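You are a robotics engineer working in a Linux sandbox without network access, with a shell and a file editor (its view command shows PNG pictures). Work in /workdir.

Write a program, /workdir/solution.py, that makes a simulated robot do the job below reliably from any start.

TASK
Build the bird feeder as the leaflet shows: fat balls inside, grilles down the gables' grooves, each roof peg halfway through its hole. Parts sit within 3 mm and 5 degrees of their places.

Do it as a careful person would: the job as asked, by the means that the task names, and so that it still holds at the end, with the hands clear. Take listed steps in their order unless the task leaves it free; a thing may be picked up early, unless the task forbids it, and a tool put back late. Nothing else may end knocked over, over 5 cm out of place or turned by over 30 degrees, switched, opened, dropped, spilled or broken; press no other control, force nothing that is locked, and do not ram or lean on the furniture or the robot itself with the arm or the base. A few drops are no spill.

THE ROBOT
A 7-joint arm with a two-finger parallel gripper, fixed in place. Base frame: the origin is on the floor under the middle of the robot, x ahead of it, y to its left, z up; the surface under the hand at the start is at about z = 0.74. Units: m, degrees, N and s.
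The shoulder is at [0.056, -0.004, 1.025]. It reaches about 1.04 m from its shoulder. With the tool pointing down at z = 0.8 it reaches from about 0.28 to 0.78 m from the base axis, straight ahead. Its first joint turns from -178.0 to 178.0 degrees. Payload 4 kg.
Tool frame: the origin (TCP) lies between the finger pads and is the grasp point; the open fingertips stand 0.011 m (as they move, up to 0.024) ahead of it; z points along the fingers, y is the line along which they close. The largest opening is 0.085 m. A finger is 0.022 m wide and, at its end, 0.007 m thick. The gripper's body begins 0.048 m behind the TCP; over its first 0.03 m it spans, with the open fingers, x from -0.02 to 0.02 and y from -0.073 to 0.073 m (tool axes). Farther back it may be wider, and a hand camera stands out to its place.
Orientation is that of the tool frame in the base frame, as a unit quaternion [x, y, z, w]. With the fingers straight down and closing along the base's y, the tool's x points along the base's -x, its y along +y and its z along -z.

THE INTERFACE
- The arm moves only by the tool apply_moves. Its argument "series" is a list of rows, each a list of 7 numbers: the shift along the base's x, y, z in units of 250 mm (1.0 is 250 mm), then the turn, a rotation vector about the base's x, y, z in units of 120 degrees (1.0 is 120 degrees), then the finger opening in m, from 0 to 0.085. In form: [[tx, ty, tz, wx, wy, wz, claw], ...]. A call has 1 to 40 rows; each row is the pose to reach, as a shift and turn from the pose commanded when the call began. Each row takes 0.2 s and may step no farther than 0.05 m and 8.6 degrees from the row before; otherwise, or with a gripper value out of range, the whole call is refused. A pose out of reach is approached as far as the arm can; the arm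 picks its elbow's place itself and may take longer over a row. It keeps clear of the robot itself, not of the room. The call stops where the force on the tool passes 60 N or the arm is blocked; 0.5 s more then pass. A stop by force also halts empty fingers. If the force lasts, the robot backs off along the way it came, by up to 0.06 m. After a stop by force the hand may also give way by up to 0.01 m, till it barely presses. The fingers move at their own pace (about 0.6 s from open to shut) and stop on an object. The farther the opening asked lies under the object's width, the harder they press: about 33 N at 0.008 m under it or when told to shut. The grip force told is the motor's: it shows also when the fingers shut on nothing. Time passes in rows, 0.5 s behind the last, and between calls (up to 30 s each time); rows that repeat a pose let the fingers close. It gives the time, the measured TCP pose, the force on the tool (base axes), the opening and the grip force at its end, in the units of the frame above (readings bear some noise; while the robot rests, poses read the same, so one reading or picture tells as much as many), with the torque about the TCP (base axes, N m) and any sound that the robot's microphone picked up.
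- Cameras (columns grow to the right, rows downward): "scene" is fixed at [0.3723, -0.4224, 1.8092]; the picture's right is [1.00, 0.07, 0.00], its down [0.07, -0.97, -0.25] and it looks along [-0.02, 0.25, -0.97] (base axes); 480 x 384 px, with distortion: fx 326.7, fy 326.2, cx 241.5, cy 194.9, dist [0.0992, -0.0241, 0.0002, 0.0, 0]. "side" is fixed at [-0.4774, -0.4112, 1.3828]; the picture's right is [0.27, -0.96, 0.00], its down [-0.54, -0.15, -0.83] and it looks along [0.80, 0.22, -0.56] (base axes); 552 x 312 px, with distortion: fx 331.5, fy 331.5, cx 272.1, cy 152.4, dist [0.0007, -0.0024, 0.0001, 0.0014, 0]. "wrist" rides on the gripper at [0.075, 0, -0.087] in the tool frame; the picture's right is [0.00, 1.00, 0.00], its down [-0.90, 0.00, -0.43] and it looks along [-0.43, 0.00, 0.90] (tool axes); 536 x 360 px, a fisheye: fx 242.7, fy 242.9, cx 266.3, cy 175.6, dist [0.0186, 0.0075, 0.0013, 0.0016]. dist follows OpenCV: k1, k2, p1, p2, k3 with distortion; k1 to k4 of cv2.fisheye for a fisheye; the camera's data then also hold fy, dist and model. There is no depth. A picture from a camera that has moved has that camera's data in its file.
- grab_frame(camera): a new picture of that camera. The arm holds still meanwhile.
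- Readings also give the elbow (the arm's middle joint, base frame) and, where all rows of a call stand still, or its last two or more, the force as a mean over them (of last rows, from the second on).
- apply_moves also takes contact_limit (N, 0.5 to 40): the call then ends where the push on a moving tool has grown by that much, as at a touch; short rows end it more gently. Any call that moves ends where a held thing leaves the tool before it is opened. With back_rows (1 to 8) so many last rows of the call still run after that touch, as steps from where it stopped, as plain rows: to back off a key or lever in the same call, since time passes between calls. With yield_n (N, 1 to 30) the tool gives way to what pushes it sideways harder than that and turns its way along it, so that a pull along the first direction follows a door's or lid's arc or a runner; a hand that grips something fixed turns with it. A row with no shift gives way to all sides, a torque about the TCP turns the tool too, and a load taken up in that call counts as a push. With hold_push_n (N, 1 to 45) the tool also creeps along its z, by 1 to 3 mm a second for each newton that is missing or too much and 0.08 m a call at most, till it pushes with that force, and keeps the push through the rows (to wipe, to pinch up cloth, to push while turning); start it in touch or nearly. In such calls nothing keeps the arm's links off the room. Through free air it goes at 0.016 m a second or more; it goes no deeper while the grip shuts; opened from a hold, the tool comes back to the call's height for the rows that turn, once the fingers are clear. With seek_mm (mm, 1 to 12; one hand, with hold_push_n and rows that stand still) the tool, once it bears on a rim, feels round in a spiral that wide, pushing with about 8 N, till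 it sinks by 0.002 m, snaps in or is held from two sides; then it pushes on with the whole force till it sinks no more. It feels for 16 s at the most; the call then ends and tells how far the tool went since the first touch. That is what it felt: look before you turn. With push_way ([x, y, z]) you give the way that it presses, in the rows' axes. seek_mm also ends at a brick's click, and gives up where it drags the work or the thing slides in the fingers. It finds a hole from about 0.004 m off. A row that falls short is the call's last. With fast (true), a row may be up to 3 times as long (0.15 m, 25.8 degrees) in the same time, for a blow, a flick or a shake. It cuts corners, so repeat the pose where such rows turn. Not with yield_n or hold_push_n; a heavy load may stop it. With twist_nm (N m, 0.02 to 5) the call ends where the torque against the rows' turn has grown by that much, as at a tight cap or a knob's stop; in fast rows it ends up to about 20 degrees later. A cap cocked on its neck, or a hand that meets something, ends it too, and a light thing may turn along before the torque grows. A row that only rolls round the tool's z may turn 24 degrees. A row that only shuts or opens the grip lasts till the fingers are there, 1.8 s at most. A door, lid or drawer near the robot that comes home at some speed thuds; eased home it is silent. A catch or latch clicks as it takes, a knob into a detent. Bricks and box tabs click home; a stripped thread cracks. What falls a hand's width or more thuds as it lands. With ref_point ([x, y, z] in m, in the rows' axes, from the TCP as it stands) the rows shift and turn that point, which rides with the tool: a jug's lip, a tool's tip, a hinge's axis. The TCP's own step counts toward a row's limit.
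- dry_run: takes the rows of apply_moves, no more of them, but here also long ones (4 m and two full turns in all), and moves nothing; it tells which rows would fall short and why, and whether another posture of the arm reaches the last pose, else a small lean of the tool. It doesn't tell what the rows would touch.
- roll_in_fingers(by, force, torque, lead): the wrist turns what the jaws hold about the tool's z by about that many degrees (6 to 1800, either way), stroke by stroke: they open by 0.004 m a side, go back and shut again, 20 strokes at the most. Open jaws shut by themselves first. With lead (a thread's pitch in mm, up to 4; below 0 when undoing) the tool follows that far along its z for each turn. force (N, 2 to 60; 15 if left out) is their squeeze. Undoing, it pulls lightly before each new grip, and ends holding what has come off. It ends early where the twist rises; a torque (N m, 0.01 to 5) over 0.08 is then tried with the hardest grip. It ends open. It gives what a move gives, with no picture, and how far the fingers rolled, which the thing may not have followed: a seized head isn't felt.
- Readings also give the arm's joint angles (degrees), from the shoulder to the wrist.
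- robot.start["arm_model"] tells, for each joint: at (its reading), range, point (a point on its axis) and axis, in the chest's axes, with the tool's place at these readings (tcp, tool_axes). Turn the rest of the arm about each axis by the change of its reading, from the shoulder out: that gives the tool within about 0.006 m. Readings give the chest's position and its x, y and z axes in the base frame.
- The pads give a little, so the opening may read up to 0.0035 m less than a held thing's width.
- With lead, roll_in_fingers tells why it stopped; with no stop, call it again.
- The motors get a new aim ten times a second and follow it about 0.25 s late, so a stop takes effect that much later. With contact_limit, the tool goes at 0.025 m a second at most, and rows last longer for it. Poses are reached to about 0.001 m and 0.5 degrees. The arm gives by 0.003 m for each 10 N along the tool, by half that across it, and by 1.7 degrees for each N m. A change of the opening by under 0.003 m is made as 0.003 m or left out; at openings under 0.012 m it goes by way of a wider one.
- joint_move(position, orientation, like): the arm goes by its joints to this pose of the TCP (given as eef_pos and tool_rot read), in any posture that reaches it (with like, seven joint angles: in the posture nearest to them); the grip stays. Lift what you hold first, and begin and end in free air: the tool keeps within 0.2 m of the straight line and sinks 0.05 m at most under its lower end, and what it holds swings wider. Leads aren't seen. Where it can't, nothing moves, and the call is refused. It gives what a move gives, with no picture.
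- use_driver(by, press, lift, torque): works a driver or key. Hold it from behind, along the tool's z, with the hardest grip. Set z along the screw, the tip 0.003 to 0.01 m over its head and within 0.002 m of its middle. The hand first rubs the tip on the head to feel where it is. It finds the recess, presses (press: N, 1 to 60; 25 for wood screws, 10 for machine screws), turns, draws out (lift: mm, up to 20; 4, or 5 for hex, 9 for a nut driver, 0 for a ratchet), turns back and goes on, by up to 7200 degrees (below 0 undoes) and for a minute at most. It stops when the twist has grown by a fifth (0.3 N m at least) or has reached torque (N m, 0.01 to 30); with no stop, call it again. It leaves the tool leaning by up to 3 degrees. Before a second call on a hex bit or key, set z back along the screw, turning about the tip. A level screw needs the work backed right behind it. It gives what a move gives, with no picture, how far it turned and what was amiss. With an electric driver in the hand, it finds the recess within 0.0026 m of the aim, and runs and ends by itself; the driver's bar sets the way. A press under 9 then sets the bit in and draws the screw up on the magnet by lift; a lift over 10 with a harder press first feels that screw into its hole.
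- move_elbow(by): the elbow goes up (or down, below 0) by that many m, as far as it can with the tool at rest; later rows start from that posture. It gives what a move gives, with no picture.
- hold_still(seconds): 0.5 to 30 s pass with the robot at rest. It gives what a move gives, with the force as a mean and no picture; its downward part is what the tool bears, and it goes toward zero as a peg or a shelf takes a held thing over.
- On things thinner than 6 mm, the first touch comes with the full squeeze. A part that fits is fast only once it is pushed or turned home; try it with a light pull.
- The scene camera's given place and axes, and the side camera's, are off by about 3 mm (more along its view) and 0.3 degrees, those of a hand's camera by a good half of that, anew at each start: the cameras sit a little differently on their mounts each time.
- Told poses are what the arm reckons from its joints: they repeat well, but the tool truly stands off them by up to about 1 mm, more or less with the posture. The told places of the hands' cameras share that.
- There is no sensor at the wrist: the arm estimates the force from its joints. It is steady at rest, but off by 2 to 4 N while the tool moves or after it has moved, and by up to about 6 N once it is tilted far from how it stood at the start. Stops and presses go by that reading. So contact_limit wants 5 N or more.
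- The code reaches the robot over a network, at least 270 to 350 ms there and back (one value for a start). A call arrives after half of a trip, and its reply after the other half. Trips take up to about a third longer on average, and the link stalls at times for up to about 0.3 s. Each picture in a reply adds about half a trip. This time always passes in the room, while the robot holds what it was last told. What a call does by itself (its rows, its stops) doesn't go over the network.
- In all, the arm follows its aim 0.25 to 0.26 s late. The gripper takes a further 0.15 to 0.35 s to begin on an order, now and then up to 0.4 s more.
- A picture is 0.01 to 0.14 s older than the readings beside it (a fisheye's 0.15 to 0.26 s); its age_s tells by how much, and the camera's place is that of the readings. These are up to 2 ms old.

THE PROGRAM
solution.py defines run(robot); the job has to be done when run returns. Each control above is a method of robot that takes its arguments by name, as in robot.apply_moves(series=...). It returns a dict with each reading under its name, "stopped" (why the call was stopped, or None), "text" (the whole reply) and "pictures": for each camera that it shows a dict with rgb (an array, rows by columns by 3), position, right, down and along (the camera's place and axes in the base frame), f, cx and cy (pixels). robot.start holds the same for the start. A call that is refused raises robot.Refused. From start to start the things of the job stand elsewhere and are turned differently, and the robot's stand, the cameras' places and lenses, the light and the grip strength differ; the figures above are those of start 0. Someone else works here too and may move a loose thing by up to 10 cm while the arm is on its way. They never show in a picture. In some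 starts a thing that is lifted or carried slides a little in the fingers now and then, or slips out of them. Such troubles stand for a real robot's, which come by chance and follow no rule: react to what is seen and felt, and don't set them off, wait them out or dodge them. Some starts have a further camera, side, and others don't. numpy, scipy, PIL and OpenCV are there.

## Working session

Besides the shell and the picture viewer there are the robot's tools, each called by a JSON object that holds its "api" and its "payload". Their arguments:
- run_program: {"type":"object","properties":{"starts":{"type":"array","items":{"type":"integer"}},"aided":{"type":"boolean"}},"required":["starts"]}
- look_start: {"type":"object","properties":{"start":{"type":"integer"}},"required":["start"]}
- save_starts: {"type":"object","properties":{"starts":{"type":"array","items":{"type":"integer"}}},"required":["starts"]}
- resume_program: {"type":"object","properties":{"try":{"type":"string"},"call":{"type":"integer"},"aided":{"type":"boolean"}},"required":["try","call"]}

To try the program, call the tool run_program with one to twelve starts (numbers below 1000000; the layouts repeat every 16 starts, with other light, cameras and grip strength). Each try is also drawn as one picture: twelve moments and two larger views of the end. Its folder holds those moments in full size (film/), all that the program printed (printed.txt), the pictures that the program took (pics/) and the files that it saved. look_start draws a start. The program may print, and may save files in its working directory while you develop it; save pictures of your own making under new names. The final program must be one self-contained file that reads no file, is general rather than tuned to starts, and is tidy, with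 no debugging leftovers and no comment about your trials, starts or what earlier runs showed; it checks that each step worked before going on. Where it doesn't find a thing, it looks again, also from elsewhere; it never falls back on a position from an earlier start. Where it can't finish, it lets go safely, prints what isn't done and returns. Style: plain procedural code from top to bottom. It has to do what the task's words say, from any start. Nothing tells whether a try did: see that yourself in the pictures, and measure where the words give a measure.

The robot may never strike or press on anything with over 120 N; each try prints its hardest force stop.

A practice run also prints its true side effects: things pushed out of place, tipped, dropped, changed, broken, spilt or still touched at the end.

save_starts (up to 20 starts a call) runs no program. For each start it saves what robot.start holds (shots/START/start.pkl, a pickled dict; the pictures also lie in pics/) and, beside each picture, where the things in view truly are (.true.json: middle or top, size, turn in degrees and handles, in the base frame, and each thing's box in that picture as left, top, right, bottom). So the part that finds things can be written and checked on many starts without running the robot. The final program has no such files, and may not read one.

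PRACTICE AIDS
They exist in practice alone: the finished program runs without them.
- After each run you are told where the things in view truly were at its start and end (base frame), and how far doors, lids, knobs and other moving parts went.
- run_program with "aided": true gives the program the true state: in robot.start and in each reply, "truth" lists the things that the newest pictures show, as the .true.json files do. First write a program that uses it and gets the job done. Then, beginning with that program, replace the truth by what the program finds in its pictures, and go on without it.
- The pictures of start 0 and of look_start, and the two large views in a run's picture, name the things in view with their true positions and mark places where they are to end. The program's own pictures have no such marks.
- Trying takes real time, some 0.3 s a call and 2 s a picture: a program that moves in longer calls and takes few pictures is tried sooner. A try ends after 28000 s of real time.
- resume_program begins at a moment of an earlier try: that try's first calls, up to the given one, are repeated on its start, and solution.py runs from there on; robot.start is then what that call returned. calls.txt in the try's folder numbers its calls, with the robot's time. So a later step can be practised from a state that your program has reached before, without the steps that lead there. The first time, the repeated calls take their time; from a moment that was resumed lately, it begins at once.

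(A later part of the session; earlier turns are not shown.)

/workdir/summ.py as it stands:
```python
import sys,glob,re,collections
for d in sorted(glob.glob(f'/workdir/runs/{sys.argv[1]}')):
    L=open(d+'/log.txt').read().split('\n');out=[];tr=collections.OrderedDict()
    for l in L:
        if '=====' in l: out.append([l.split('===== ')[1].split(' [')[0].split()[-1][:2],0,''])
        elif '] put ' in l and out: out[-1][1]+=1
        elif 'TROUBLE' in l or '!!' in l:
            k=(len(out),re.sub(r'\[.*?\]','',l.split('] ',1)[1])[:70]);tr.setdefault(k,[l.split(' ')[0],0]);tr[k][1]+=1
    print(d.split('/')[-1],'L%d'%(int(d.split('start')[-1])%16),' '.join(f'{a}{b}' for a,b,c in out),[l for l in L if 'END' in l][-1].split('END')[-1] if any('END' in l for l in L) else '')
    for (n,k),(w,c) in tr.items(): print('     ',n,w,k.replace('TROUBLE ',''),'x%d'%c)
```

{"api": "run_program", "payload": {"starts": [210,211,212,213,214,215,216,217,218,219,223,208], "aided": true}}

```text
start 210: the program ran to its end; ended at 1687 s after 934 calls; force stops 0; side effects: none; picture: runs/017_start210/film.png
truly, at the start (base frame, m): green gable middle [0.595, 0.425, 0.832], turned -90.0 degrees; wire grille middle [0.5, 0.399, 0.792], turned -90.0 degrees; short roof peg middle [0.395, 0.047, 0.767], turned -90.0 degrees; long perch middle [0.395, 0.21, 0.767], turned -90.0 degrees; sunflower seed cup middle [0.294, 0.234, 0.761], turned -163.0 degrees; green gable middle [0.595, 0.355, 0.832], turned 90.0 degrees; wire grille middle [0.445, 0.399, 0.792], turned -90.0 degrees; short roof peg middle [0.35, 0.047, 0.767], turned -90.0 degrees; long perch middle [0.35, 0.21, 0.767], turned -90.0 degrees; peanut cup middle [0.366, 0.408, 0.767],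 turned 151.0 degrees; fat ball middle [0.355, -0.04, 0.781], turned -90.0 degrees; fat ball middle [0.355, -0.12, 0.781], turned -90.0 degrees; fat ball middle [0.36, -0.295, 0.764], turned 37.0 degrees; red feeder roof middle [0.539, -0.174, 0.78], turned 167.0 degrees; joinery board middle [0.48, 0.125, 0.759], turned -90.0 degrees; feeder floor middle [0.535, 0.125, 0.776], turned -90.0 degrees
truly, at the end (base frame, m): green gable middle [0.559, 0.037, 0.835], turned -90.0 degrees; wire grille middle [0.541, 0.124, 0.793], turned -89.0 degrees; short roof peg middle [0.395, 0.047, 0.767], turned -90.0 degrees; long perch middle [0.603, 0.124, 0.793], turned -89.0 degrees; sunflower seed cup middle [0.535, 0.257, 0.781], turned -74.0 degrees; green gable middle [0.558, 0.212, 0.835], turned 91.0 degrees; wire grille middle [0.439, 0.125, 0.782], turned -90.0 degrees; short roof peg middle [0.35, 0.047, 0.767], turned -90.0 degrees; long perch middle [0.413, 0.115, 0.765], turned -90.0 degrees; peanut cup middle [0.539, -0.007, 0.781], turned -169.0 degrees; fat ball middle [0.49, 0.122, 0.8], turned -55.0 degrees; fat ball middle [0.49, 0.175, 0.8], turned 94.0 degrees; fat ball middle [0.491, 0.072, 0.8], turned -99.0 degrees; red feeder roof middle [0.536, 0.124, 0.887], turned 91.0 degrees; joinery board middle [0.48, 0.125, 0.759], turned -90.0 degrees; feeder floor middle [0.537, 0.124, 0.776], turned -89.0 degrees
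Stopped: a roof doesn't sit right. Not done: roof, roof peg, roof peg

start 211: the program ran to its end; ended at 3157 s after 2270 calls; force stops 0; side effects: none; picture: runs/017_start211/film.png
truly, at the start (base frame, m): green gable middle [0.757, -0.014, 0.832], turned -135.0 degrees; wire grille middle [0.671, 0.035, 0.792], turned -135.0 degrees; short roof peg middle [0.348, -0.14, 0.767], turned -135.0 degrees; long perch middle [0.463, -0.025, 0.767], turned -135.0 degrees; sunflower seed cup middle [0.613, 0.118, 0.767], turned 169.0 degrees; green gable middle [0.707, -0.064, 0.832], turned 45.0 degrees; wire grille middle [0.632, 0.073, 0.792], turned -135.0 degrees; short roof peg middle [0.316, -0.108, 0.767], turned -135.0 degrees; long perch middle [0.431, 0.007, 0.767], turned -135.0 degrees; peanut cup middle [0.422, 0.072, 0.762], turned -63.0 degrees; fat ball middle [0.258, -0.173, 0.781], turned -135.0 degrees; fat ball middle [0.201, -0.23, 0.781], turned -135.0 degrees; fat ball middle [0.081, -0.355, 0.764], turned -54.0 degrees; red feeder roof middle [0.3, -0.371, 0.78], turned -45.0 degrees; feeder floor middle [0.502, -0.184, 0.776], turned -135.0 degrees; joinery board middle [0.463, -0.145, 0.759], turned -135.0 degrees
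truly, at the end (base frame, m): green gable middle [0.439, -0.248, 0.839], turned -134.0 degrees; wire grille middle [0.525, -0.206, 0.816], turned -135.0 degrees; short roof peg middle [0.348, -0.14, 0.767], turned -135.0 degrees; long perch middle [0.55, -0.23, 0.793], turned -135.0 degrees; sunflower seed cup middle [0.597, -0.091, 0.781], turned 87.0 degrees; green gable middle [0.57, -0.119, 0.839], turned 45.0 degrees; wire grille middle [0.481, -0.165, 0.816], turned 44.0 degrees; short roof peg middle [0.316, -0.108, 0.767], turned -135.0 degrees; long perch middle [0.456, -0.138, 0.793], turned -135.0 degrees; peanut cup middle [0.409, -0.278, 0.781], turned -133.0 degrees; fat ball middle [0.503, -0.184, 0.797], turned -75.0 degrees; fat ball middle [0.54, -0.147, 0.797], turned -1.0 degrees; fat ball middle [0.466, -0.221, 0.797], turned -168.0 degrees; red feeder roof middle [0.298, -0.38, 0.78], turned -51.0 degrees; joinery board middle [0.464, -0.145, 0.759], turned -135.0 degrees; feeder floor middle [0.503, -0.184, 0.776], turned -135.0 degrees
Stopped: the roof doesn't go in. Not done: roof, roof peg, roof peg

start 212: the program ran to its end; ended at 1173 s after 544 calls; force stops 0; side effects: none; picture: runs/017_start212/film.png
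truly, at the start (base frame, m): green gable middle [0.792, -0.12, 0.832], turned -135.0 degrees; wire grille middle [0.706, -0.072, 0.792], turned -135.0 degrees; short roof peg middle [0.383, -0.246, 0.767], turned -135.0 degrees; long perch middle [0.498, -0.131, 0.767], turned -135.0 degrees; sunflower seed cup middle [0.699, 0.095, 0.761], turned 47.0 degrees; green gable middle [0.742, -0.17, 0.832], turned 45.0 degrees; wire grille middle [0.668, -0.033, 0.792], turned -135.0 degrees; short roof peg middle [0.351, -0.214, 0.767], turned -135.0 degrees; long perch middle [0.467, -0.099, 0.767], turned -135.0 degrees; peanut cup middle [0.574, 0.017, 0.767], turned -21.0 degrees; fat ball middle [0.293, -0.279, 0.781], turned -135.0 degrees; fat ball middle [0.216, -0.3, 0.776], turned 124.0 degrees; fat ball middle [0.135, -0.482, 0.764], turned -107.0 degrees; red feeder roof middle [0.306, -0.48, 0.78], turned 42.0 degrees; feeder floor middle [0.538, -0.29, 0.776], turned -135.0 degrees; joinery board middle [0.499, -0.251, 0.759], turned -135.0 degrees
truly, at the end (base frame, m): green gable middle [0.476, -0.351, 0.839], turned -135.0 degrees; wire grille middle [0.561, -0.313, 0.859], turned -132.0 degrees; short roof peg middle [0.384, -0.245, 0.767], turned -135.0 degrees; long perch middle [0.589, -0.332, 0.793], turned -135.0 degrees; sunflower seed cup middle [0.635, -0.192, 0.781], turned -152.0 degrees; green gable middle [0.604, -0.224, 0.838], turned 45.0 degrees; wire grille middle [0.668, -0.032, 0.792], turned -135.0 degrees; short roof peg middle [0.352, -0.214, 0.767], turned -135.0 degrees; long perch middle [0.495, -0.24, 0.793], turned -135.0 degrees; peanut cup middle [0.449, -0.381, 0.781], turned -44.0 degrees; fat ball middle [0.541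, -0.286, 0.797], turned -60.0 degrees; fat ball middle [0.578, -0.249, 0.797], turned -162.0 degrees; fat ball middle [0.505, -0.323, 0.797], turned 148.0 degrees; red feeder roof middle [0.307, -0.479, 0.78], turned 42.0 degrees; feeder floor middle [0.542, -0.286, 0.776], turned -135.0 degrees; joinery board middle [0.5, -0.25, 0.759], turned -135.0 degrees
Stopped: no free way. Not done: grille, grille, roof, roof peg, roof peg

start 213: the program ran to its end; ended at 1102 s after 549 calls; force stops 0; side effects: none; picture: runs/017_start213/film.png
truly, at the start (base frame, m): green gable middle [0.495, 0.375, 0.832], turned -90.0 degrees; wire grille middle [0.4, 0.349, 0.792], turned -90.0 degrees; short roof peg middle [0.295, -0.003, 0.767], turned -90.0 degrees; long perch middle [0.295, 0.16, 0.767], turned -90.0 degrees; sunflower seed cup middle [0.265, 0.455, 0.763], turned 133.0 degrees; green gable middle [0.495, 0.305, 0.832], turned 90.0 degrees; wire grille middle [0.345, 0.349, 0.792], turned -90.0 degrees; short roof peg middle [0.25, -0.003, 0.767], turned -90.0 degrees; long perch middle [0.25, 0.16, 0.767], turned -90.0 degrees; peanut cup middle [0.177, 0.298, 0.76], turned 102.0 degrees; fat ball middle [0.255, -0.09, 0.781], turned -90.0 degrees; fat ball middle [0.218, -0.283, 0.776], turned 29.0 degrees; fat ball middle [0.39, -0.319, 0.764], turned 8.0 degrees; red feeder roof middle [0.425, -0.2, 0.78], turned 0.0 degrees
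truly, at the end (base frame, m): green gable middle [0.435, -0.013, 0.838], turned -90.0 degrees; wire grille middle [0.465, 0.075, 0.816], turned 90.0 degrees; short roof peg middle [0.295, -0.003, 0.767], turned -90.0 degrees; long perch middle [0.5, 0.076, 0.793], turned 90.0 degrees; sunflower seed cup middle [0.435, 0.208, 0.781], turned 53.0 degrees; green gable middle [0.435, 0.163, 0.838], turned 90.0 degrees; wire grille middle [0.404, 0.076, 0.816], turned -90.0 degrees; short roof peg middle [0.25, -0.003, 0.767], turned -90.0 degrees; long perch middle [0.368, 0.076, 0.793], turned 90.0 degrees; peanut cup middle [0.434, -0.056, 0.781], turned -121.0 degrees; fat ball middle [0.435, 0.075, 0.797], turned -31.0 degrees; fat ball middle [0.435, 0.023, 0.797], turned -90.0 degrees; fat ball middle [0.435, 0.127, 0.797], turned 38.0 degrees; red feeder roof middle [0.434, 0.076, 0.884], turned 90.0 degrees; joinery board middle [0.38, 0.075, 0.759], turned -90.0 degrees; feeder floor middle [0.435, 0.075, 0.776], turned -90.0 degrees
Stopped: there is no way to grip the roof peg. Not done: roof peg, roof peg

start 214: the program ran to its end; ended at 1727 s after 832 calls; force stops 0; side effects: none; picture: runs/017_start214/film.png
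truly, at the start (base frame, m): green gable middle [0.686, -0.085, 0.832], turned -135.0 degrees; wire grille middle [0.6, -0.036, 0.792], turned -135.0 degrees; short roof peg middle [0.277, -0.211, 0.767], turned -135.0 degrees; long perch middle [0.392, -0.096, 0.767], turned -135.0 degrees; sunflower seed cup middle [0.715, 0.008, 0.761], turned -92.0 degrees; green gable middle [0.636, -0.134, 0.832], turned 45.0 degrees; wire grille middle [0.561, 0.003, 0.792], turned -135.0 degrees; short roof peg middle [0.245, -0.179, 0.767], turned -135.0 degrees; long perch middle [0.361, -0.064, 0.767], turned -135.0 degrees; peanut cup middle [0.499, 0.008, 0.767], turned -68.0 degrees; fat ball middle [0.187, -0.244, 0.781], turned -135.0 degrees; fat ball middle [0.131, -0.301, 0.781], turned -135.0 degrees; fat ball middle [-0.054, -0.399, 0.764], turned -164.0 degrees; red feeder roof middle [0.23, -0.442, 0.78], turned -45.0 degrees; joinery board middle [0.393, -0.216, 0.759], turned -135.0 degrees; feeder floor middle [0.431, -0.255, 0.776], turned -135.0 degrees
truly, at the end (base frame, m): green gable middle [0.401, -0.352, 0.85], turned -135.0 degrees; wire grille middle [0.457, -0.281, 0.802], turned -134.0 degrees; short roof peg middle [0.277, -0.211, 0.767], turned -135.0 degrees; long perch middle [0.478, -0.303, 0.793], turned -135.0 degrees; sunflower seed cup middle [0.525, -0.162, 0.781], turned 68.0 degrees; green gable middle [0.526, -0.226, 0.85], turned 45.0 degrees; wire grille middle [0.4, -0.224, 0.808], turned 45.0 degrees; short roof peg middle [0.245, -0.179, 0.767], turned -135.0 degrees; long perch middle [0.385, -0.209, 0.793], turned -135.0 degrees; peanut cup middle [0.339, -0.35, 0.781], turned 80.0 degrees; fat ball middle [0.425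, -0.249, 0.8], turned -75.0 degrees; fat ball middle [0.461, -0.212, 0.8], turned 1.0 degrees; fat ball middle [0.388, -0.286, 0.8], turned 57.0 degrees; red feeder roof middle [0.41, -0.235, 0.872], turned -137.0 degrees; joinery board middle [0.392, -0.216, 0.759], turned -135.0 degrees; feeder floor middle [0.432, -0.256, 0.776], turned -135.0 degrees
Stopped: a roof wasn't found. Not done: roof, roof peg, roof peg

start 215: the program ran to its end; ended at 1695 s after 890 calls; force stops 0; side effects: none; picture: runs/017_start215/film.png
truly, at the start (base frame, m): green gable middle [0.65, -0.191, 0.832], turned -135.0 degrees; wire grille middle [0.565, -0.142, 0.792], turned -135.0 degrees; short roof peg middle [0.242, -0.317, 0.767], turned -135.0 degrees; long perch middle [0.357, -0.202, 0.767], turned -135.0 degrees; sunflower seed cup middle [0.453, 0.002, 0.767], turned -42.0 degrees; green gable middle [0.601, -0.241, 0.832], turned 45.0 degrees; wire grille middle [0.526, -0.103, 0.792], turned -135.0 degrees; short roof peg middle [0.21, -0.285, 0.767], turned -135.0 degrees; long perch middle [0.325, -0.17, 0.767], turned -135.0 degrees; peanut cup middle [0.267, -0.15, 0.761], turned 173.0 degrees; fat ball middle [-0.047, -0.483, 0.764], turned 113.0 degrees; fat ball middle [0.095, -0.407, 0.781], turned -135.0 degrees; fat ball middle [0.039, -0.463, 0.781], turned -135.0 degrees; red feeder roof middle [0.194, -0.548, 0.78], turned -45.0 degrees
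truly, at the end (base frame, m): green gable middle [0.329, -0.457, 0.844], turned -134.0 degrees; wire grille middle [0.411, -0.413, 0.816], turned -134.0 degrees; short roof peg middle [0.242, -0.317, 0.767], turned -135.0 degrees; long perch middle [0.432, -0.433, 0.793], turned 46.0 degrees; sunflower seed cup middle [0.476, -0.292, 0.781], turned 79.0 degrees; green gable middle [0.454, -0.331, 0.845], turned 46.0 degrees; wire grille middle [0.352, -0.27, 0.787], turned 24.0 degrees; short roof peg middle [0.21, -0.285, 0.767], turned -135.0 degrees; long perch middle [0.338, -0.341, 0.793], turned -134.0 degrees; peanut cup middle [0.293, -0.482, 0.781], turned 99.0 degrees; fat ball middle [0.349, -0.424, 0.797], turned 8.0 degrees; fat ball middle [0.385, -0.387, 0.797], turned -89.0 degrees; fat ball middle [0.421, -0.35, 0.797], turned -103.0 degrees; red feeder roof middle [0.195, -0.548, 0.78], turned -45.0 degrees; joinery board middle [0.358, -0.322, 0.759], turned -135.0 degrees; feeder floor middle [0.385, -0.387, 0.776], turned -134.0 degrees
Stopped: the fingers missed the grille. Not done: grille, roof, roof peg, roof peg

start 216: the program ran to its end; ended at 1166 s after 594 calls; force stops 0; side effects: none; picture: runs/017_start216/film.png
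truly, at the start (base frame, m): green gable middle [0.827, -0.085, 0.832], turned -135.0 degrees; wire grille middle [0.742, -0.036, 0.792], turned -135.0 degrees; short roof peg middle [0.419, -0.211, 0.767], turned -135.0 degrees; long perch middle [0.534, -0.096, 0.767], turned -135.0 degrees; sunflower seed cup middle [0.865, -0.01, 0.763], turned 136.0 degrees; green gable middle [0.778, -0.135, 0.832], turned 45.0 degrees; wire grille middle [0.703, 0.003, 0.792], turned -135.0 degrees; short roof peg middle [0.387, -0.179, 0.767], turned -135.0 degrees; long perch middle [0.502, -0.064, 0.767], turned -135.0 degrees; peanut cup middle [0.512, 0.024, 0.761], turned 27.0 degrees; fat ball middle [0.329, -0.244, 0.781], turned -135.0 degrees; fat ball middle [0.272, -0.301, 0.781], turned -135.0 degrees; fat ball middle [0.199, -0.397, 0.776], turned 41.0 degrees; red feeder roof middle [0.371, -0.442, 0.78], turned -45.0 degrees; joinery board middle [0.534, -0.216, 0.759], turned -135.0 degrees
truly, at the end (base frame, m): green gable middle [0.51, -0.317, 0.838], turned -135.0 degrees; wire grille middle [0.596, -0.276, 0.816], turned -135.0 degrees; short roof peg middle [0.636, -0.191, 0.9], turned -135.0 degrees; long perch middle [0.62, -0.301, 0.793], turned -135.0 degrees; sunflower seed cup middle [0.666, -0.16, 0.781], turned 135.0 degrees; green gable middle [0.635, -0.191, 0.839], turned 45.0 degrees; wire grille middle [0.552, -0.232, 0.816], turned 45.0 degrees; short roof peg middle [0.511, -0.316, 0.9], turned 45.0 degrees; long perch middle [0.526, -0.208, 0.793], turned -135.0 degrees; peanut cup middle [0.479, -0.349, 0.781], turned -51.0 degrees; fat ball middle [0.573, -0.255, 0.797], turned -90.0 degrees; fat ball middle [0.61, -0.218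, 0.797], turned -1.0 degrees; fat ball middle [0.536, -0.291, 0.797], turned 10.0 degrees; red feeder roof middle [0.573, -0.255, 0.884], turned 45.0 degrees; joinery board middle [0.534, -0.216, 0.759], turned -135.0 degrees; feeder floor middle [0.573, -0.255, 0.776], turned -135.0 degrees
The feeder is built.

start 217: the program ran to its end; ended at 1195 s after 575 calls; force stops 1, the hardest at 60 N; side effects: none; picture: runs/017_start217/film.png
truly, at the start (base frame, m): green gable middle [0.595, 0.375, 0.832], turned -90.0 degrees; wire grille middle [0.5, 0.349, 0.792], turned -90.0 degrees; short roof peg middle [0.395, -0.003, 0.767], turned -90.0 degrees; long perch middle [0.395, 0.16, 0.767], turned -90.0 degrees; sunflower seed cup middle [0.3, 0.441, 0.763], turned -91.0 degrees; green gable middle [0.595, 0.305, 0.832], turned 90.0 degrees; wire grille middle [0.445, 0.349, 0.792], turned -90.0 degrees; short roof peg middle [0.35, -0.003, 0.767], turned -90.0 degrees; long perch middle [0.35, 0.16, 0.767], turned -90.0 degrees; peanut cup middle [0.296, 0.124, 0.761], turned 171.0 degrees; fat ball middle [0.355, -0.09, 0.781], turned -90.0 degrees; fat ball middle [0.31, -0.159, 0.776], turned 101.0 degrees; fat ball middle [0.302, -0.333, 0.764], turned 123.0 degrees; red feeder roof middle [0.482, -0.237, 0.78], turned -5.0 degrees; joinery board middle [0.48, 0.075, 0.759], turned -90.0 degrees; feeder floor middle [0.535, 0.075, 0.776], turned -90.0 degrees
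truly, at the end (base frame, m): green gable middle [0.536, -0.013, 0.838], turned -90.0 degrees; wire grille middle [0.494, 0.381, 0.772], turned -91.0 degrees; short roof peg middle [0.395, -0.003, 0.767], turned -90.0 degrees; long perch middle [0.603, 0.075, 0.793], turned -90.0 degrees; sunflower seed cup middle [0.537, 0.209, 0.781], turned 113.0 degrees; green gable middle [0.538, 0.163, 0.838], turned 90.0 degrees; wire grille middle [0.446, 0.349, 0.792], turned -90.0 degrees; short roof peg middle [0.35, -0.003, 0.767], turned -90.0 degrees; long perch middle [0.471, 0.076, 0.793], turned 90.0 degrees; peanut cup middle [0.537, -0.057, 0.781], turned 101.0 degrees; fat ball middle [0.537, 0.076, 0.797], turned -150.0 degrees; fat ball middle [0.537, 0.128, 0.797], turned 177.0 degrees; fat ball middle [0.537, 0.024, 0.797], turned 15.0 degrees; red feeder roof middle [0.483, -0.237, 0.78], turned -5.0 degrees; feeder floor middle [0.537, 0.076, 0.776], turned -90.0 degrees; joinery board middle [0.481, 0.075, 0.759], turned -90.0 degrees
Stopped: the arm fell short. Not done: grille, grille, roof, roof peg, roof peg

start 218: the program ran to its end; ended at 1220 s after 614 calls; force stops 0; side effects: none; picture: runs/017_start218/film.png
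truly, at the start (base frame, m): green gable middle [0.545, 0.375, 0.832], turned -90.0 degrees; wire grille middle [0.45, 0.349, 0.792], turned -90.0 degrees; short roof peg middle [0.345, -0.003, 0.767], turned -90.0 degrees; long perch middle [0.345, 0.16, 0.767], turned -90.0 degrees; sunflower seed cup middle [0.297, 0.429, 0.767], turned 94.0 degrees; green gable middle [0.545, 0.305, 0.832], turned 90.0 degrees; wire grille middle [0.395, 0.349, 0.792], turned -90.0 degrees; short roof peg middle [0.3, -0.003, 0.767], turned -90.0 degrees; long perch middle [0.3, 0.16, 0.767], turned -90.0 degrees; peanut cup middle [0.235, 0.155, 0.755], turned 166.0 degrees; fat ball middle [0.305, -0.09, 0.781], turned -90.0 degrees; fat ball middle [0.305, -0.17, 0.781], turned -90.0 degrees; fat ball middle [0.242, -0.375, 0.764], turned -104.0 degrees; red feeder roof middle [0.475, -0.2, 0.78], turned 0.0 degrees; joinery board middle [0.43, 0.075, 0.759], turned -90.0 degrees; feeder floor middle [0.485, 0.075, 0.776], turned -90.0 degrees
truly, at the end (base frame, m): green gable middle [0.485, -0.013, 0.838], turned -90.0 degrees; wire grille middle [0.516, 0.076, 0.816], turned -90.0 degrees; short roof peg middle [0.485, 0.162, 0.9], turned -90.0 degrees; long perch middle [0.551, 0.075, 0.793], turned -90.0 degrees; sunflower seed cup middle [0.485, 0.207, 0.781], turned 166.0 degrees; green gable middle [0.485, 0.164, 0.839], turned 90.0 degrees; wire grille middle [0.454, 0.077, 0.816], turned -90.0 degrees; short roof peg middle [0.485, -0.012, 0.9], turned 90.0 degrees; long perch middle [0.418, 0.075, 0.793], turned -90.0 degrees; peanut cup middle [0.485, -0.058, 0.781], turned 94.0 degrees; fat ball middle [0.485, 0.075, 0.797], turned -46.0 degrees; fat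 ball middle [0.485, 0.127, 0.797], turned 30.0 degrees; fat ball middle [0.485, 0.023, 0.797], turned 137.0 degrees; red feeder roof middle [0.484, 0.076, 0.884], turned 90.0 degrees; joinery board middle [0.43, 0.075, 0.759], turned -90.0 degrees; feeder floor middle [0.485, 0.075, 0.776], turned -90.0 degrees
The feeder is built.

start 219: the program ran to its end; ended at 1831 s after 1031 calls; force stops 0; side effects: none; picture: runs/017_start219/film.png
truly, at the start (base frame, m): green gable middle [0.495, 0.425, 0.832], turned -90.0 degrees; wire grille middle [0.4, 0.399, 0.792], turned -90.0 degrees; short roof peg middle [0.295, 0.047, 0.767], turned -90.0 degrees; long perch middle [0.295, 0.21, 0.767], turned -90.0 degrees; sunflower seed cup middle [0.199, 0.437, 0.762], turned -119.0 degrees; green gable middle [0.495, 0.355, 0.832], turned 90.0 degrees; wire grille middle [0.345, 0.399, 0.792], turned -90.0 degrees; short roof peg middle [0.25, 0.047, 0.767], turned -90.0 degrees; long perch middle [0.25, 0.21, 0.767], turned -90.0 degrees; peanut cup middle [0.453, 0.475, 0.767], turned -21.0 degrees; fat ball middle [0.255, -0.04, 0.781], turned -90.0 degrees; fat ball middle [0.255, -0.12, 0.781], turned -90.0 degrees; fat ball middle [0.193, -0.251, 0.764], turned -35.0 degrees; red feeder roof middle [0.425, -0.15, 0.78], turned 0.0 degrees; feeder floor middle [0.435, 0.125, 0.776], turned -90.0 degrees; joinery board middle [0.38, 0.125, 0.759], turned -90.0 degrees
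truly, at the end (base frame, m): green gable middle [0.466, -0.07, 0.782], turned 87.0 degrees; wire grille middle [0.448, 0.12, 0.778], turned 83.0 degrees; short roof peg middle [0.295, 0.047, 0.767], turned -89.0 degrees; long perch middle [0.502, 0.124, 0.793], turned -90.0 degrees; green gable middle [0.475, 0.276, 0.799], turned -159.0 degrees; wire grille middle [0.346, 0.124, 0.784], turned -98.0 degrees; short roof peg middle [0.25, 0.047, 0.767], turned -90.0 degrees; long perch middle [0.336, 0.13, 0.784], turned -110.0 degrees; peanut cup middle [0.436, -0.008, 0.781], turned -58.0 degrees; fat ball middle [0.394, 0.125, 0.8], turned -74.0 degrees; fat ball middle [0.401, 0.179, 0.8], turned 59.0 degrees; fat ball middle [0.386, 0.072, 0.8], turned -170.0 degrees; red feeder roof middle [0.365, 0.16, 0.819], turned -97.0 degrees; joinery board middle [0.38, 0.125, 0.759], turned -90.0 degrees; feeder floor middle [0.436, 0.124, 0.776], turned -90.0 degrees
Stopped: a roof wasn't found. Not done: roof, roof peg, roof peg

start 223: the program ran to its end; ended at 1876 s after 921 calls; force stops 0; side effects: none; picture: runs/017_start223/film.png
truly, at the start (base frame, m): green gable middle [0.686, -0.085, 0.832], turned -135.0 degrees; wire grille middle [0.6, -0.036, 0.792], turned -135.0 degrees; short roof peg middle [0.277, -0.211, 0.767], turned -135.0 degrees; long perch middle [0.392, -0.096, 0.767], turned -135.0 degrees; sunflower seed cup middle [0.704, -0.011, 0.767], turned -24.0 degrees; green gable middle [0.636, -0.134, 0.832], turned 45.0 degrees; wire grille middle [0.561, 0.003, 0.792], turned -135.0 degrees; short roof peg middle [0.245, -0.179, 0.767], turned -135.0 degrees; long perch middle [0.361, -0.064, 0.767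], turned -135.0 degrees; fat ball middle [0.187, -0.244, 0.781], turned -135.0 degrees; fat ball middle [0.131, -0.301, 0.781], turned -135.0 degrees; fat ball middle [0.035, -0.34, 0.776], turned 111.0 degrees; red feeder roof middle [0.23, -0.442, 0.78], turned -45.0 degrees
truly, at the end (base frame, m): green gable middle [0.403, -0.351, 0.849], turned -134.0 degrees; wire grille middle [0.456, -0.278, 0.801], turned -135.0 degrees; short roof peg middle [0.277, -0.21, 0.767], turned -135.0 degrees; long perch middle [0.478, -0.303, 0.793], turned -135.0 degrees; sunflower seed cup middle [0.526, -0.163, 0.781], turned 88.0 degrees; green gable middle [0.528, -0.225, 0.849], turned 46.0 degrees; wire grille middle [0.4, -0.225, 0.809], turned -135.0 degrees; short roof peg middle [0.245, -0.179, 0.767], turned -135.0 degrees; long perch middle [0.385, -0.209, 0.793], turned -135.0 degrees; peanut cup middle [0.34, -0.35, 0.781], turned -79.0 degrees; fat ball middle [0.422, -0.246, 0.8], turned -75.0 degrees; fat ball middle [0.459, -0.209, 0.8], turned 0.0 degrees; fat ball middle [0.386, -0.283, 0.8], turned -10.0 degrees; red feeder roof middle [0.415, -0.235, 0.871], turned -135.0 degrees; joinery board middle [0.392, -0.216, 0.759], turned -135.0 degrees; feeder floor middle [0.432, -0.256, 0.776], turned -135.0 degrees
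Stopped: a roof wasn't found. Not done: roof, roof peg, roof peg

start 208: the program ran to its end; ended at 1736 s after 1054 calls; force stops 0; side effects: none; picture: runs/017_start208/film.png
truly, at the start (base frame, m): green gable middle [0.651, -0.12, 0.832], turned -135.0 degrees; wire grille middle [0.565, -0.072, 0.792], turned -135.0 degrees; short roof peg middle [0.242, -0.246, 0.767], turned -135.0 degrees; long perch middle [0.357, -0.131, 0.767], turned -135.0 degrees; sunflower seed cup middle [0.675, -0.055, 0.767], turned -81.0 degrees; green gable middle [0.601, -0.17, 0.832], turned 45.0 degrees; wire grille middle [0.526, -0.033, 0.792], turned -135.0 degrees; short roof peg middle [0.21, -0.214, 0.767], turned -135.0 degrees; long perch middle [0.325, -0.099, 0.767], turned -135.0 degrees; peanut cup middle [0.4, 0.03, 0.767], turned 1.0 degrees; fat ball middle [0.152, -0.279, 0.781], turned -135.0 degrees; fat ball middle [0.063, -0.31, 0.776], turned 135.0 degrees; fat ball middle [-0.01, -0.402, 0.776], turned 77.0 degrees; red feeder roof middle [0.194, -0.477, 0.78], turned -45.0 degrees
truly, at the end (base frame, m): green gable middle [0.333, -0.352, 0.838], turned -135.0 degrees; wire grille middle [0.584, -0.052, 0.792], turned 45.0 degrees; short roof peg middle [0.242, -0.246, 0.767], turned -135.0 degrees; long perch middle [0.442, -0.337, 0.793], turned 45.0 degrees; sunflower seed cup middle [0.488, -0.196, 0.781], turned 45.0 degrees; green gable middle [0.458, -0.227, 0.838], turned 45.0 degrees; wire grille middle [0.527, -0.032, 0.792], turned -135.0 degrees; short roof peg middle [0.21, -0.214, 0.767], turned -135.0 degrees; long perch middle [0.35, -0.243, 0.793], turned -135.0 degrees; peanut cup middle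 [0.302, -0.383, 0.781], turned -96.0 degrees; fat ball middle [0.396, -0.289, 0.797], turned -60.0 degrees; fat ball middle [0.433, -0.253, 0.797], turned -151.0 degrees; fat ball middle [0.359, -0.326, 0.797], turned -29.0 degrees; red feeder roof middle [0.194, -0.477, 0.78], turned -45.0 degrees; feeder floor middle [0.396, -0.29, 0.776], turned -135.0 degrees; joinery board middle [0.357, -0.251, 0.759], turned -135.0 degrees
Stopped: the arm fell short. Not done: grille, grille, roof, roof peg, roof peg
```

```bash
cd /workdir; python summ.py '017*'
```

```text
017_start208 L0 ga1 ga4 ba1 ba1 ba1 pe1 pe1 cu1 cu8 gr84  real 2190 cpu 97 clock 1735.9
      10 [542/107] the grille doesn't go in x3
      10 [1035/138]  !! stopped in row 9: the held thing left the tool; the commanded pose x1
      10 [1035/138] stopped in row 9: the held thing left the tool; the commanded  x1
      10 [1037/138] the arm fell short x6
017_start210 L2 ga1 ga1 ba1 ba1 ba1 pe1 pe1 cu1 cu1 gr1 gr1 ro57  real 2086 cpu 123 clock 1687.0
      8 [243/72]  !! stopped in row 6: the held thing left the tool; the commanded pose x1
      8 [243/72] stopped in row 6: the held thing left the tool; the commanded  x1
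      12 [564/130] the roof doesn't go in x1
017_start211 L3 ga2 ga1 ba1 ba1 ba1 pe1 pe1 cu1 cu1 gr3 gr1 ro280  real 4196 cpu 130 clock 3156.7
      12 [579/114] the roof doesn't go in x10
017_start212 L4 ga1 ga1 ba1 ba1 ba1 pe1 pe1 cu1 cu1 gr28  real 1709 cpu 87 clock 1173.3
      1 [52/19] the arm fell short x1
      8 [240/71] no free way x1
      10 [529/108] the grille doesn't go in x1
      10 [530/108] no free way x9
017_start213 L5 ga1 ga1 ba1 ba1 ba1 pe1 pe2 cu6 cu1 gr1 gr3 ro3 pe0  real 1391 cpu 94 clock 1102.3
      13 [502/124] there is no way to grip the roof peg x10
017_start214 L6 ga1 ga1 ba1 ba1 ba1 pe1 pe1 cu2 cu1 gr1 gr1 ro10  real 1832 cpu 171 clock 1727.2
      1 [55/20] the arm fell short x1
      12 [469/122]  !! stopped in row 5: the held thing left the tool; the commanded pose x1
      12 [469/122] the roof left the fingers x1
      12 [510/140] a roof wasn't found x9
017_start215 L7 ga1 ga2 ba1 ba1 ba1 pe1 pe1 cu3 cu1 gr29 gr30  real 1924 cpu 99 clock 1695.2
      10 [496/96] the grille doesn't go in x1
      11 [756/120] the grille doesn't go in x1
      11 [799/123] the arm fell short x2
      11 [809/123]  !! stopped in row 16: the held thing left the tool; the commanded pos x1
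      11 [816/125] the grille isn't where it was x1
      11 [836/131] the fingers missed the grille x5
017_start216 L8 ga10 ga3 ba1 ba1 ba1 pe1 pe1 cu1 cu2 gr1 gr1 ro2 pe1 pe1 pe0 pe0  real 1463 cpu 94 clock 1165.8
      8 [308/72] no free way x2
017_start217 L9 ga1 ga1 ba1 ba1 ba1 pe1 pe1 cu1 cu1 gr28  real 1554 cpu 88 clock 1194.5
      10 [318/93] the grille isn't in the fingers as it was x1
      10 [550/115] the grille doesn't go in x1
      10 [554/115]  !! stopped in row 4: the force on the tool passed its limit at 60 N ( x1
      10 [554/115] stopped in row 4: the force on the tool passed its limit at 60 x1
      10 [556/115] the arm fell short x7
017_start218 L10 ga2 ga3 ba1 ba1 ba1 pe2 pe1 cu1 cu1 gr1 gr1 ro1 pe1 pe3 pe0 pe0 pe0  real 1505 cpu 95 clock 1220.1
      14 [494/125] the roof peg isn't where it was x2
      14 [551/141] there is no way to grip the roof peg x1
017_start219 L11 ga2 ga2 ba1 ba1 ba1 pe2 pe1 cu1 cu1 gr1 gr1 ro54  real 2118 cpu 165 clock 1831.2
      12 [396/104] the arm fell short x1
      12 [594/115] the roof doesn't go in x1
      12 [789/130] the roof isn't where it was x1
      12 [829/148] a roof wasn't found x6
017_start223 L15 ga1 ga2 ba1 ba1 ba1 pe1 pe1 cu6 cu1 gr1 gr1 ro18  real 2037 cpu 166 clock 1875.8
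      12 [558/128]  !! stopped in row 5: the held thing left the tool; the commanded pose x1
      12 [558/128] the roof left the fingers x1
      12 [599/146] a roof wasn't found x9
```

View /workdir/runs/017_start214/film.png

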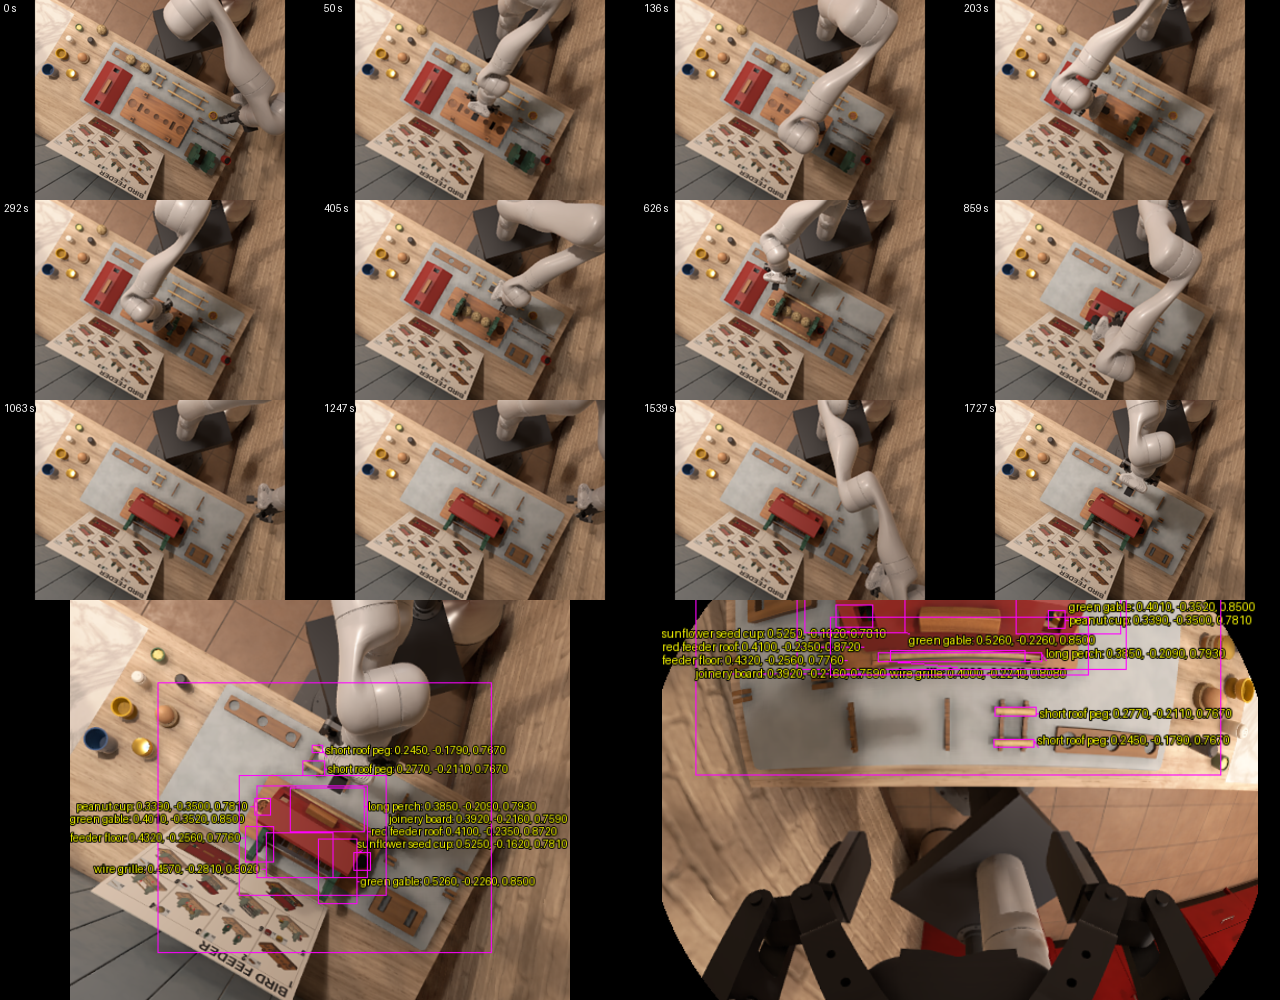

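```bash
cd /workdir; sed -n '/===== roof \[/,$p' runs/017_start214/log.txt | grep -v candidate | cut -c1-170 | head -70
```

```text
[374/101] ===== roof [0. 0. 118.] call 374 real 982 cpu 82 clock 765.4
[378/103]  loose [274.38 -11.21 13.47 0.23 0.07 90.] 0.73 plain 0.73
[378/103] located roof [274.31 -11.13 13.53 0.  0. 90.01] 0.73 0.74 vs truth [0.3 -0.8 -0.5] yaw -0 tilt 0
[378/103] plan 1.8 [270.01 -0. -0.] 33
[380/104] last look [0.21 -0.27 0.32 0.06 0.04 -0.08] 0.68 vs truth [0.5 -1.1 -0.2] yaw -0 tilt 0
[383/104] gripped 18.0 31.3 [0.39 0.02 0.3 -0.02 0.26 -0.65]
[387/105] grip [0.25 -0.24 -0.55 0.43 -0.03 0.13] 0.64 [0.3 -0.17 -1.51 0.54 -0.69 0.11] 0.65 vs truth [0.5 -0.5 -0.4] yaw 0 tilt 1
[389/106] grip [0.22 -0.22 -0.55 0.4 -0.03 0.11] 0.65 [0.3 -0.18 -1.57 0.55 -0.71 0.12] 0.65 vs truth [0.6 -0.4 0.5] yaw 0 tilt 0
[393/106]  lined [0.3 -0.02 36.46] [0.94 -0. -0.1]
[394/106] put 0 31.86 [-0.15 1.62 31.87] [1.45 0.03 0.16] [1.2, -1.2, 10.7] True False
[396/106]  lined [0.09 -0.33 33.96] [0.07 -0.02 0.16]
[398/107] grip [0.37 -1.27 -1.47 0.2 0.59 0.06] 0.33 [0.33 -1.14 -2.15 5.36 -0.7 0.16] 0.66 vs truth [0.2 -1.4 0.5] yaw 0 tilt 6
[398/107] put 1 29.26 [0.42 0.93 29.26] [0.84 0.04 0.16] [2.5, -1.5, 13.5] False True
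[401/108] grip [-0.05 0.29 0.03 -0.04 -0.14 -0.05] 0.7 [-0.04 0.33 0.04 -0.01 -0.15 -0.08] 0.7 vs truth [0.2 -0.4 0.7] yaw 0 tilt 0
[406/108]  lined [0.07 -0.5 35.74] [0.61 0.38 0.18]
[408/109] grip [0.07 -1.36 1.5 0.13 -0.44 -0.34] 0.25 [0.3 -3.94 0.48 3.04 -1.28 1.34] 0.32 vs truth [-0. -1.6 1.4] yaw 0 tilt 9
[408/109] put 2 28.76 [0.17 -0.74 28.75] [0.39 0.46 0.07] [1.4, -2.7, 11.6] False True
[411/110] grip [-0.51 1.2 1.56 0.68 -1.29 -0.06] 0.53 [-0.54 2.49 1.85 1.95 -1.09 -0.8] 0.59 vs truth [0.1 1.5 0.7] yaw -1 tilt 3
[414/110]  lined [0.03 0.28 35.87] [0.71 0.29 -0.04]
[416/111] grip [-0.73 -0.57 1.31 0.18 -1.45 0.02] 0.27 [-0.51 -1.34 3.43 4.41 -2.22 0.59] 0.46 vs truth [0.2 0.6 1.1] yaw -2 tilt 8
[416/111] put 3 29.58 [0.32 0.71 29.58] [0.88 0.1 -0.02] [1.4, -1.7, 8.5] False True
[419/112] grip [-0.62 2.31 0.31 -0.2 -0.22 -0.96] 0.55 [-0.53 3.46 0.36 0.4 -0.31 -1.67] 0.62 vs truth [0.2 1.2 0.2] yaw -1 tilt 1
[422/112]  lined [0.3 -0.1 35.55] [0.63 0.17 0.16]
[424/113] grip [-0.14 -1.44 0.69 0.6 -1.41 0.12] 0.32 [-0.2 -1.46 1. 2.75 -1.48 0.14] 0.44 vs truth [0.6 1.9 0.] yaw -3 tilt 8
[424/113] put 4 28.68 [0.32 -0.05 28.65] [0.73 0.13 0.17] [2.7, -2.3, 7.4] False True
[427/114] grip [-0.6 1.68 -0.71 0.05 -0.66 -0.41] 0.47 [-0.76 3.84 1.19 0.7 -0.25 -1.74] 0.61 vs truth [0.6 2.5 1.] yaw -2 tilt 1
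[432/114]  lined [-0.19 0.02 35.05] [0.83 -0.03 -0.25]
[434/115] grip [-0.49 -0.82 -0.52 0.17 1.69 -0.22] 0.25 [2.87 -4.17 -2.44 2.15 -5.22 0.62] 0.34 vs truth [-0.9 -1.5 1.1] yaw -1 tilt 9
[434/115] put 5 26.91 [0.88 -0.22 26.87] [0.61 -0.13 0.27] [2.6, -1.6, 6.1] False True
[437/116] grip [-1.26 -0.08 2.38 0.28 -1.43 0.41] 0.25 [-4.04 2.24 5.31 2.32 -0.33 -0.64] 0.61 vs truth [2.4 3.2 2.2] yaw -3 tilt 4
[442/116]  lined [0.19 -0.84 33.82] [-0. -0.33 -0.24]
[444/117] grip [-0.43 -1.37 -0.51 0.22 0.3 0.04] 0.22 [1.53 -3.96 1.73 3.84 -2.36 0.67] 0.5 vs truth [-0.2 0. 1.3] yaw -2 tilt 8
[444/117] put 6 27.99 [0.68 -0.28 27.96] [0.32 -0.03 0.06] [2.0, -2.1, 6.1] False True
[447/118] grip [-2.23 3.23 0.23 -0.42 -0.31 -1.03] 0.62 [-2.27 3.81 0.26 -0.21 -0.19 -1.46] 0.7 vs truth [0.8 0.6 0.2] yaw -1 tilt 0
[450/118]  lined [-0.09 0.32 34.78] [0.24 -0.28 -0.01]
[452/119] grip [-1.47 -0.41 -0.6 0.44 -2.41 0.24] 0.42 [-2.24 1.05 1.09 3.83 -1.27 0.1] 0.59 vs truth [1.4 2.3 -0.2] yaw -3 tilt 7
[452/119] put 7 29.09 [-0.07 1.16 29.] [0.7 -0.09 -0.03] [2.9, -2.1, 8.3] False True
[455/120] grip [-0.76 1.83 0.09 -0.32 -0.28 -0.82] 0.68 [-0.55 2.14 -0.16 -0.31 -0.48 -1.12] 0.7 vs truth [-0.4 0.1 -0.4] yaw -0 tilt 0
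[460/120]  lined [-0.3 -0.09 34.94] [0.51 -0.23 -0.15]
[462/121] grip [-0.27 -1.36 -0.49 0.75 -1.34 -0.24] 0.46 [-0.46 1.1 -1.14 3.73 -0.9 -1.08] 0.67 vs truth [1.2 1.1 -1.3] yaw -2 tilt 5
[462/121] put 8 29.2 [0.74 0.34 29.04] [0.86 0.03 -0.1] [1.7, -2.5, 9.0] False True
[465/122] grip [-0.61 0.81 0.45 -0.6 -0.36 -0.38] 0.69 [-0.49 0.66 0.35 -0.96 -0.49 -0.45] 0.7 vs truth [-0.7 -0.4 0.8] yaw 0 tilt 1
[468/122]  lined [-0.03 0.02 36.04] [0.89 -0.07 0.18]
[469/122]  !! stopped in row 5: the held thing left the tool; the commanded pose is now the measured one [] [0.2, -1.2, 3.6]
[469/122] put 9 26.62 [-0.09 -3.16 26.69] [-0.29 -0.11 0.15] [0.2, -1.2, 3.6] True False
[469/122] TROUBLE the roof left the fingers
[510/140] TROUBLE a roof wasn't found
[550/158] TROUBLE a roof wasn't found
[590/176] TROUBLE a roof wasn't found
[630/194] TROUBLE a roof wasn't found
[670/212] TROUBLE a roof wasn't found
[710/230] TROUBLE a roof wasn't found
[750/248] TROUBLE a roof wasn't found
[790/266] TROUBLE a roof wasn't found
[830/284] TROUBLE a roof wasn't found
[832/284] END real 1832 cpu 171 clock 1727.2
```

```bash
cd /workdir; sed -n '/===== roof \[/,$p' runs/017_start211/log.txt | grep -v "candidate\|lined" | cut -c1-170 | head -30; grep "FITTED" runs/017_start211/log.txt | cut -c1-150
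```

```text
[396/104] ===== roof [0. 0. 118.] call 396 real 1044 cpu 82 clock 799.7
[400/106]  loose [277.54 -11.39 13.25 0.16 -0.04 89.98] 0.72 plain 0.72
[400/106] located roof [277.52 -11.28 13.32 0. -0. 89.99] 0.72 0.73 vs truth [0.4 0.3 -0.7] yaw -0 tilt 0
[400/106] plan 1.8 [269.99 -0. -0.] 33
[402/107] last look [-0.14 -0.4 0.26 0.05 0.06 -0.11] 0.68 vs truth [0.3 -0.1 -0.4] yaw -0 tilt 0
[405/107] gripped 18.0 32.8 [-0.06 0.12 -0.76 0.06 0.06 -0.14]
[409/108] grip [0.23 -0.38 -0.54 -0.24 -0.45 -0.01] 0.52 [0.18 -0.53 0.28 -0.4 0.14 0.03] 0.54 vs truth [1.6 -0.2 0.2] yaw -0 tilt 0
[411/109] grip [0.36 -0.27 -0.05 -0.29 -0.17 -0.06] 0.54 [0.4 -0.37 -0.05 -0.46 -0.19 -0.09] 0.55 vs truth [0.7 -0.8 0.7] yaw -0 tilt 0
[417/109] put 0 37.01 [0.54 -0.03 37.01] [-0.02 -0.02 0.41] [0.5, -0.8, -0.5] True False
[421/109] put 1 37.11 [-0.31 -0.02 37.11] [-0.02 -0.02 -0.21] [0.3, -1.3, 0.0] True False
[428/109] put 2 37.01 [-0.38 -0.52 37.01] [0.13 0.04 -0.21] [0.7, -1.2, 0.1] True False
[435/109] put 3 37.11 [0.4 -0.44 37.11] [0.13 0.04 -0.21] [-0.1, -1.2, -0.5] True False
[442/109] put 4 37.01 [-0.32 0.29 37.01] [0.13 0.04 -0.21] [-0.1, -0.4, -0.5] True False
[445/110] grip [0.26 -0.29 -0.26 -0.27 -0.29 -0.02] 0.5 [0.33 -0.4 -0.35 -0.45 -0.39 -0.03] 0.51 vs truth [0.7 -0.1 0.3] yaw -0 tilt 0
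[451/110] put 5 37.02 [-0.76 -0.58 37.02] [0. -0.04 -0.24] [-0.3, -0.7, -0.8] True False
[458/110] put 6 37.21 [-0.34 0.88 37.21] [0.11 -0.08 -0.5] [1.1, -0.5, -0.6] True False
[463/110] put 7 37.22 [-0.11 0.09 37.22] [-0.06 0.11 -0.14] [0.2, -1.4, 0.2] True False
[467/110] put 8 37.01 [-0.21 0.02 37.02] [-0.06 0.11 -0.14] [0.7, -1.2, 0.0] True False
[474/110] put 9 37.12 [-0.21 -0.39 37.12] [-0.06 0.11 0.01] [0.9, -1.2, -0.1] True False
[477/111] grip [0.32 -0.25 -0.05 -0.23 -0.33 -0.07] 0.53 [0.45 -0.34 -1.06 -0.32 -1.05 -0.07] 0.54 vs truth [0.9 -0.4 0.2] yaw -0 tilt 0
[481/111] put 10 37.11 [0.77 0.42 37.11] [-0.09 0.07 0.06] [0.7, -0.1, 0.4] True False
[485/111] put 11 37.21 [-0.12 -0.11 37.21] [-0.09 0.07 -0.09] [0.2, -0.9, 0.1] True False
[492/111] put 12 37.11 [-0.9 0.08 37.11] [-0.09 0.07 -0.09] [0.1, -1.4, 0.1] True False
[499/111] put 13 36.81 [0.18 0.01 36.81] [-0.09 0.07 0.06] [0.3, -0.9, 1.2] True False
[506/111] put 14 37.21 [-0.03 0.48 37.21] [-0.09 0.07 0.06] [0.3, -1.2, 0.4] True False
[509/112] grip [0.39 -0.25 -0.95 -0.25 -0.94 -0.07] 0.54 [0.47 -0.34 -0.98 -0.41 -1.02 -0.09] 0.54 vs truth [0.9 -0.4 1.3] yaw -0 tilt 0
[512/112] put 15 37.91 [-0.25 -0.24 37.91] [-0.19 -0.5 0.06] [-0.1, -1.1, 0.8] True False
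[514/112] put 16 37.81 [-0.58 -1.19 37.81] [-0.21 -0.24 -0.04] [0.4, -0.4, 0.6] True False
[520/112] put 17 38.01 [0.26 0.49 38.02] [-0.28 0.16 0.06] [-0.1, -0.6, 0.8] True False
[523/112] put 18 37.61 [-0.1 1.4 37.61] [0.27 0.3 0.06] [1.9, -1.2, 7.5] True False
[66/21] FITTED gable 0.9 0.3 TRUE [-85.6 -1.3 -0.5] yaw -180 tilt 0 floor [2. -1.2 0.]
[98/29] FITTED gable 0.8 0.2 TRUE [89.7 -1.2 -0.5] yaw 0 tilt 0 floor [2. -1.2 0.]
[130/37] FITTED fat ball 0.6 0.0 TRUE [2. -1.2 21.] yaw 60 tilt 3 floor [2. -1.2 0.]
[162/45] FITTED fat ball 0.3 0.0 TRUE [-50.3 -1.3 21.] yaw 134 tilt 17 floor [2. -1.2 0.]
[193/53] FITTED fat ball 0.3 0.0 TRUE [54.4 -1.2 21.] yaw -33 tilt 103 floor [2. -1.2 0.]
[221/61] FITTED perch 0.5 0.1 TRUE [1.3 64.5 17.] yaw 0 tilt 0 floor [2. -1.2 0.]
[250/69] FITTED perch 0.8 0.1 TRUE [2.8 -67. 17.] yaw 0 tilt 0 floor [2. -1.2 0.]
[282/77] FITTED sunflower seed cup 0.2 0.0 TRUE [-130.2 -2.1 5.] yaw -138 tilt 0 floor [2. -1.2 0.]
[313/85] FITTED peanut cup 1.3 0.0 TRUE [135. -1.1 5.] yaw 2 tilt 0 floor [2. -1.2 0.]
[363/96] FITTED grille 1.8 0.1 TRUE [2. 29.9 40.] yaw 0 tilt 0 floor [2. -1.2 0.]
[396/104] FITTED grille 1.9 0.6 TRUE [4.2 -31.7 45.] yaw 179 tilt 0 floor [2. -1.2 0.]
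```

```bash
cd /workdir; sed -n '408,424p' runs/017_start211/calls.txt | cut -c1-260; sed -n '/===== roof \[/,$p' runs/017_start211/log.txt | grep "lined" | head -4; ls runs/017_start211
```

```text
408 828.1 s apply_moves
409 828.4 s grab_frame
410 830.5 s apply_moves
411 830.8 s grab_frame
412 832.3 s apply_moves
413 833.3 s apply_moves
414 834.4 s apply_moves
415 835.4 s apply_moves
416 836.4 s apply_moves
417 838.1 s apply_moves
418 839.1 s apply_moves
419 840.2 s apply_moves
420 841.2 s apply_moves
421 842.9 s apply_moves
422 843.9 s apply_moves
423 845.0 s apply_moves
424 846.0 s apply_moves
[416/109]  lined [0.2 0.23 36.81] [0.08 -0.07 0.16]
[420/109]  lined [-0.16 -0.02 37.11] [-0.02 -0.02 -0.06]
[427/109]  lined [-0.03 -0.31 37.01] [0.13 0.04 -0.21]
[434/109]  lined [0.61 -0.37 37.11] [0.13 0.04 -0.21]
calls.txt
check.pkl
film
film.png
log.pkl
log.txt
pics
printed.txt
solution.py
```

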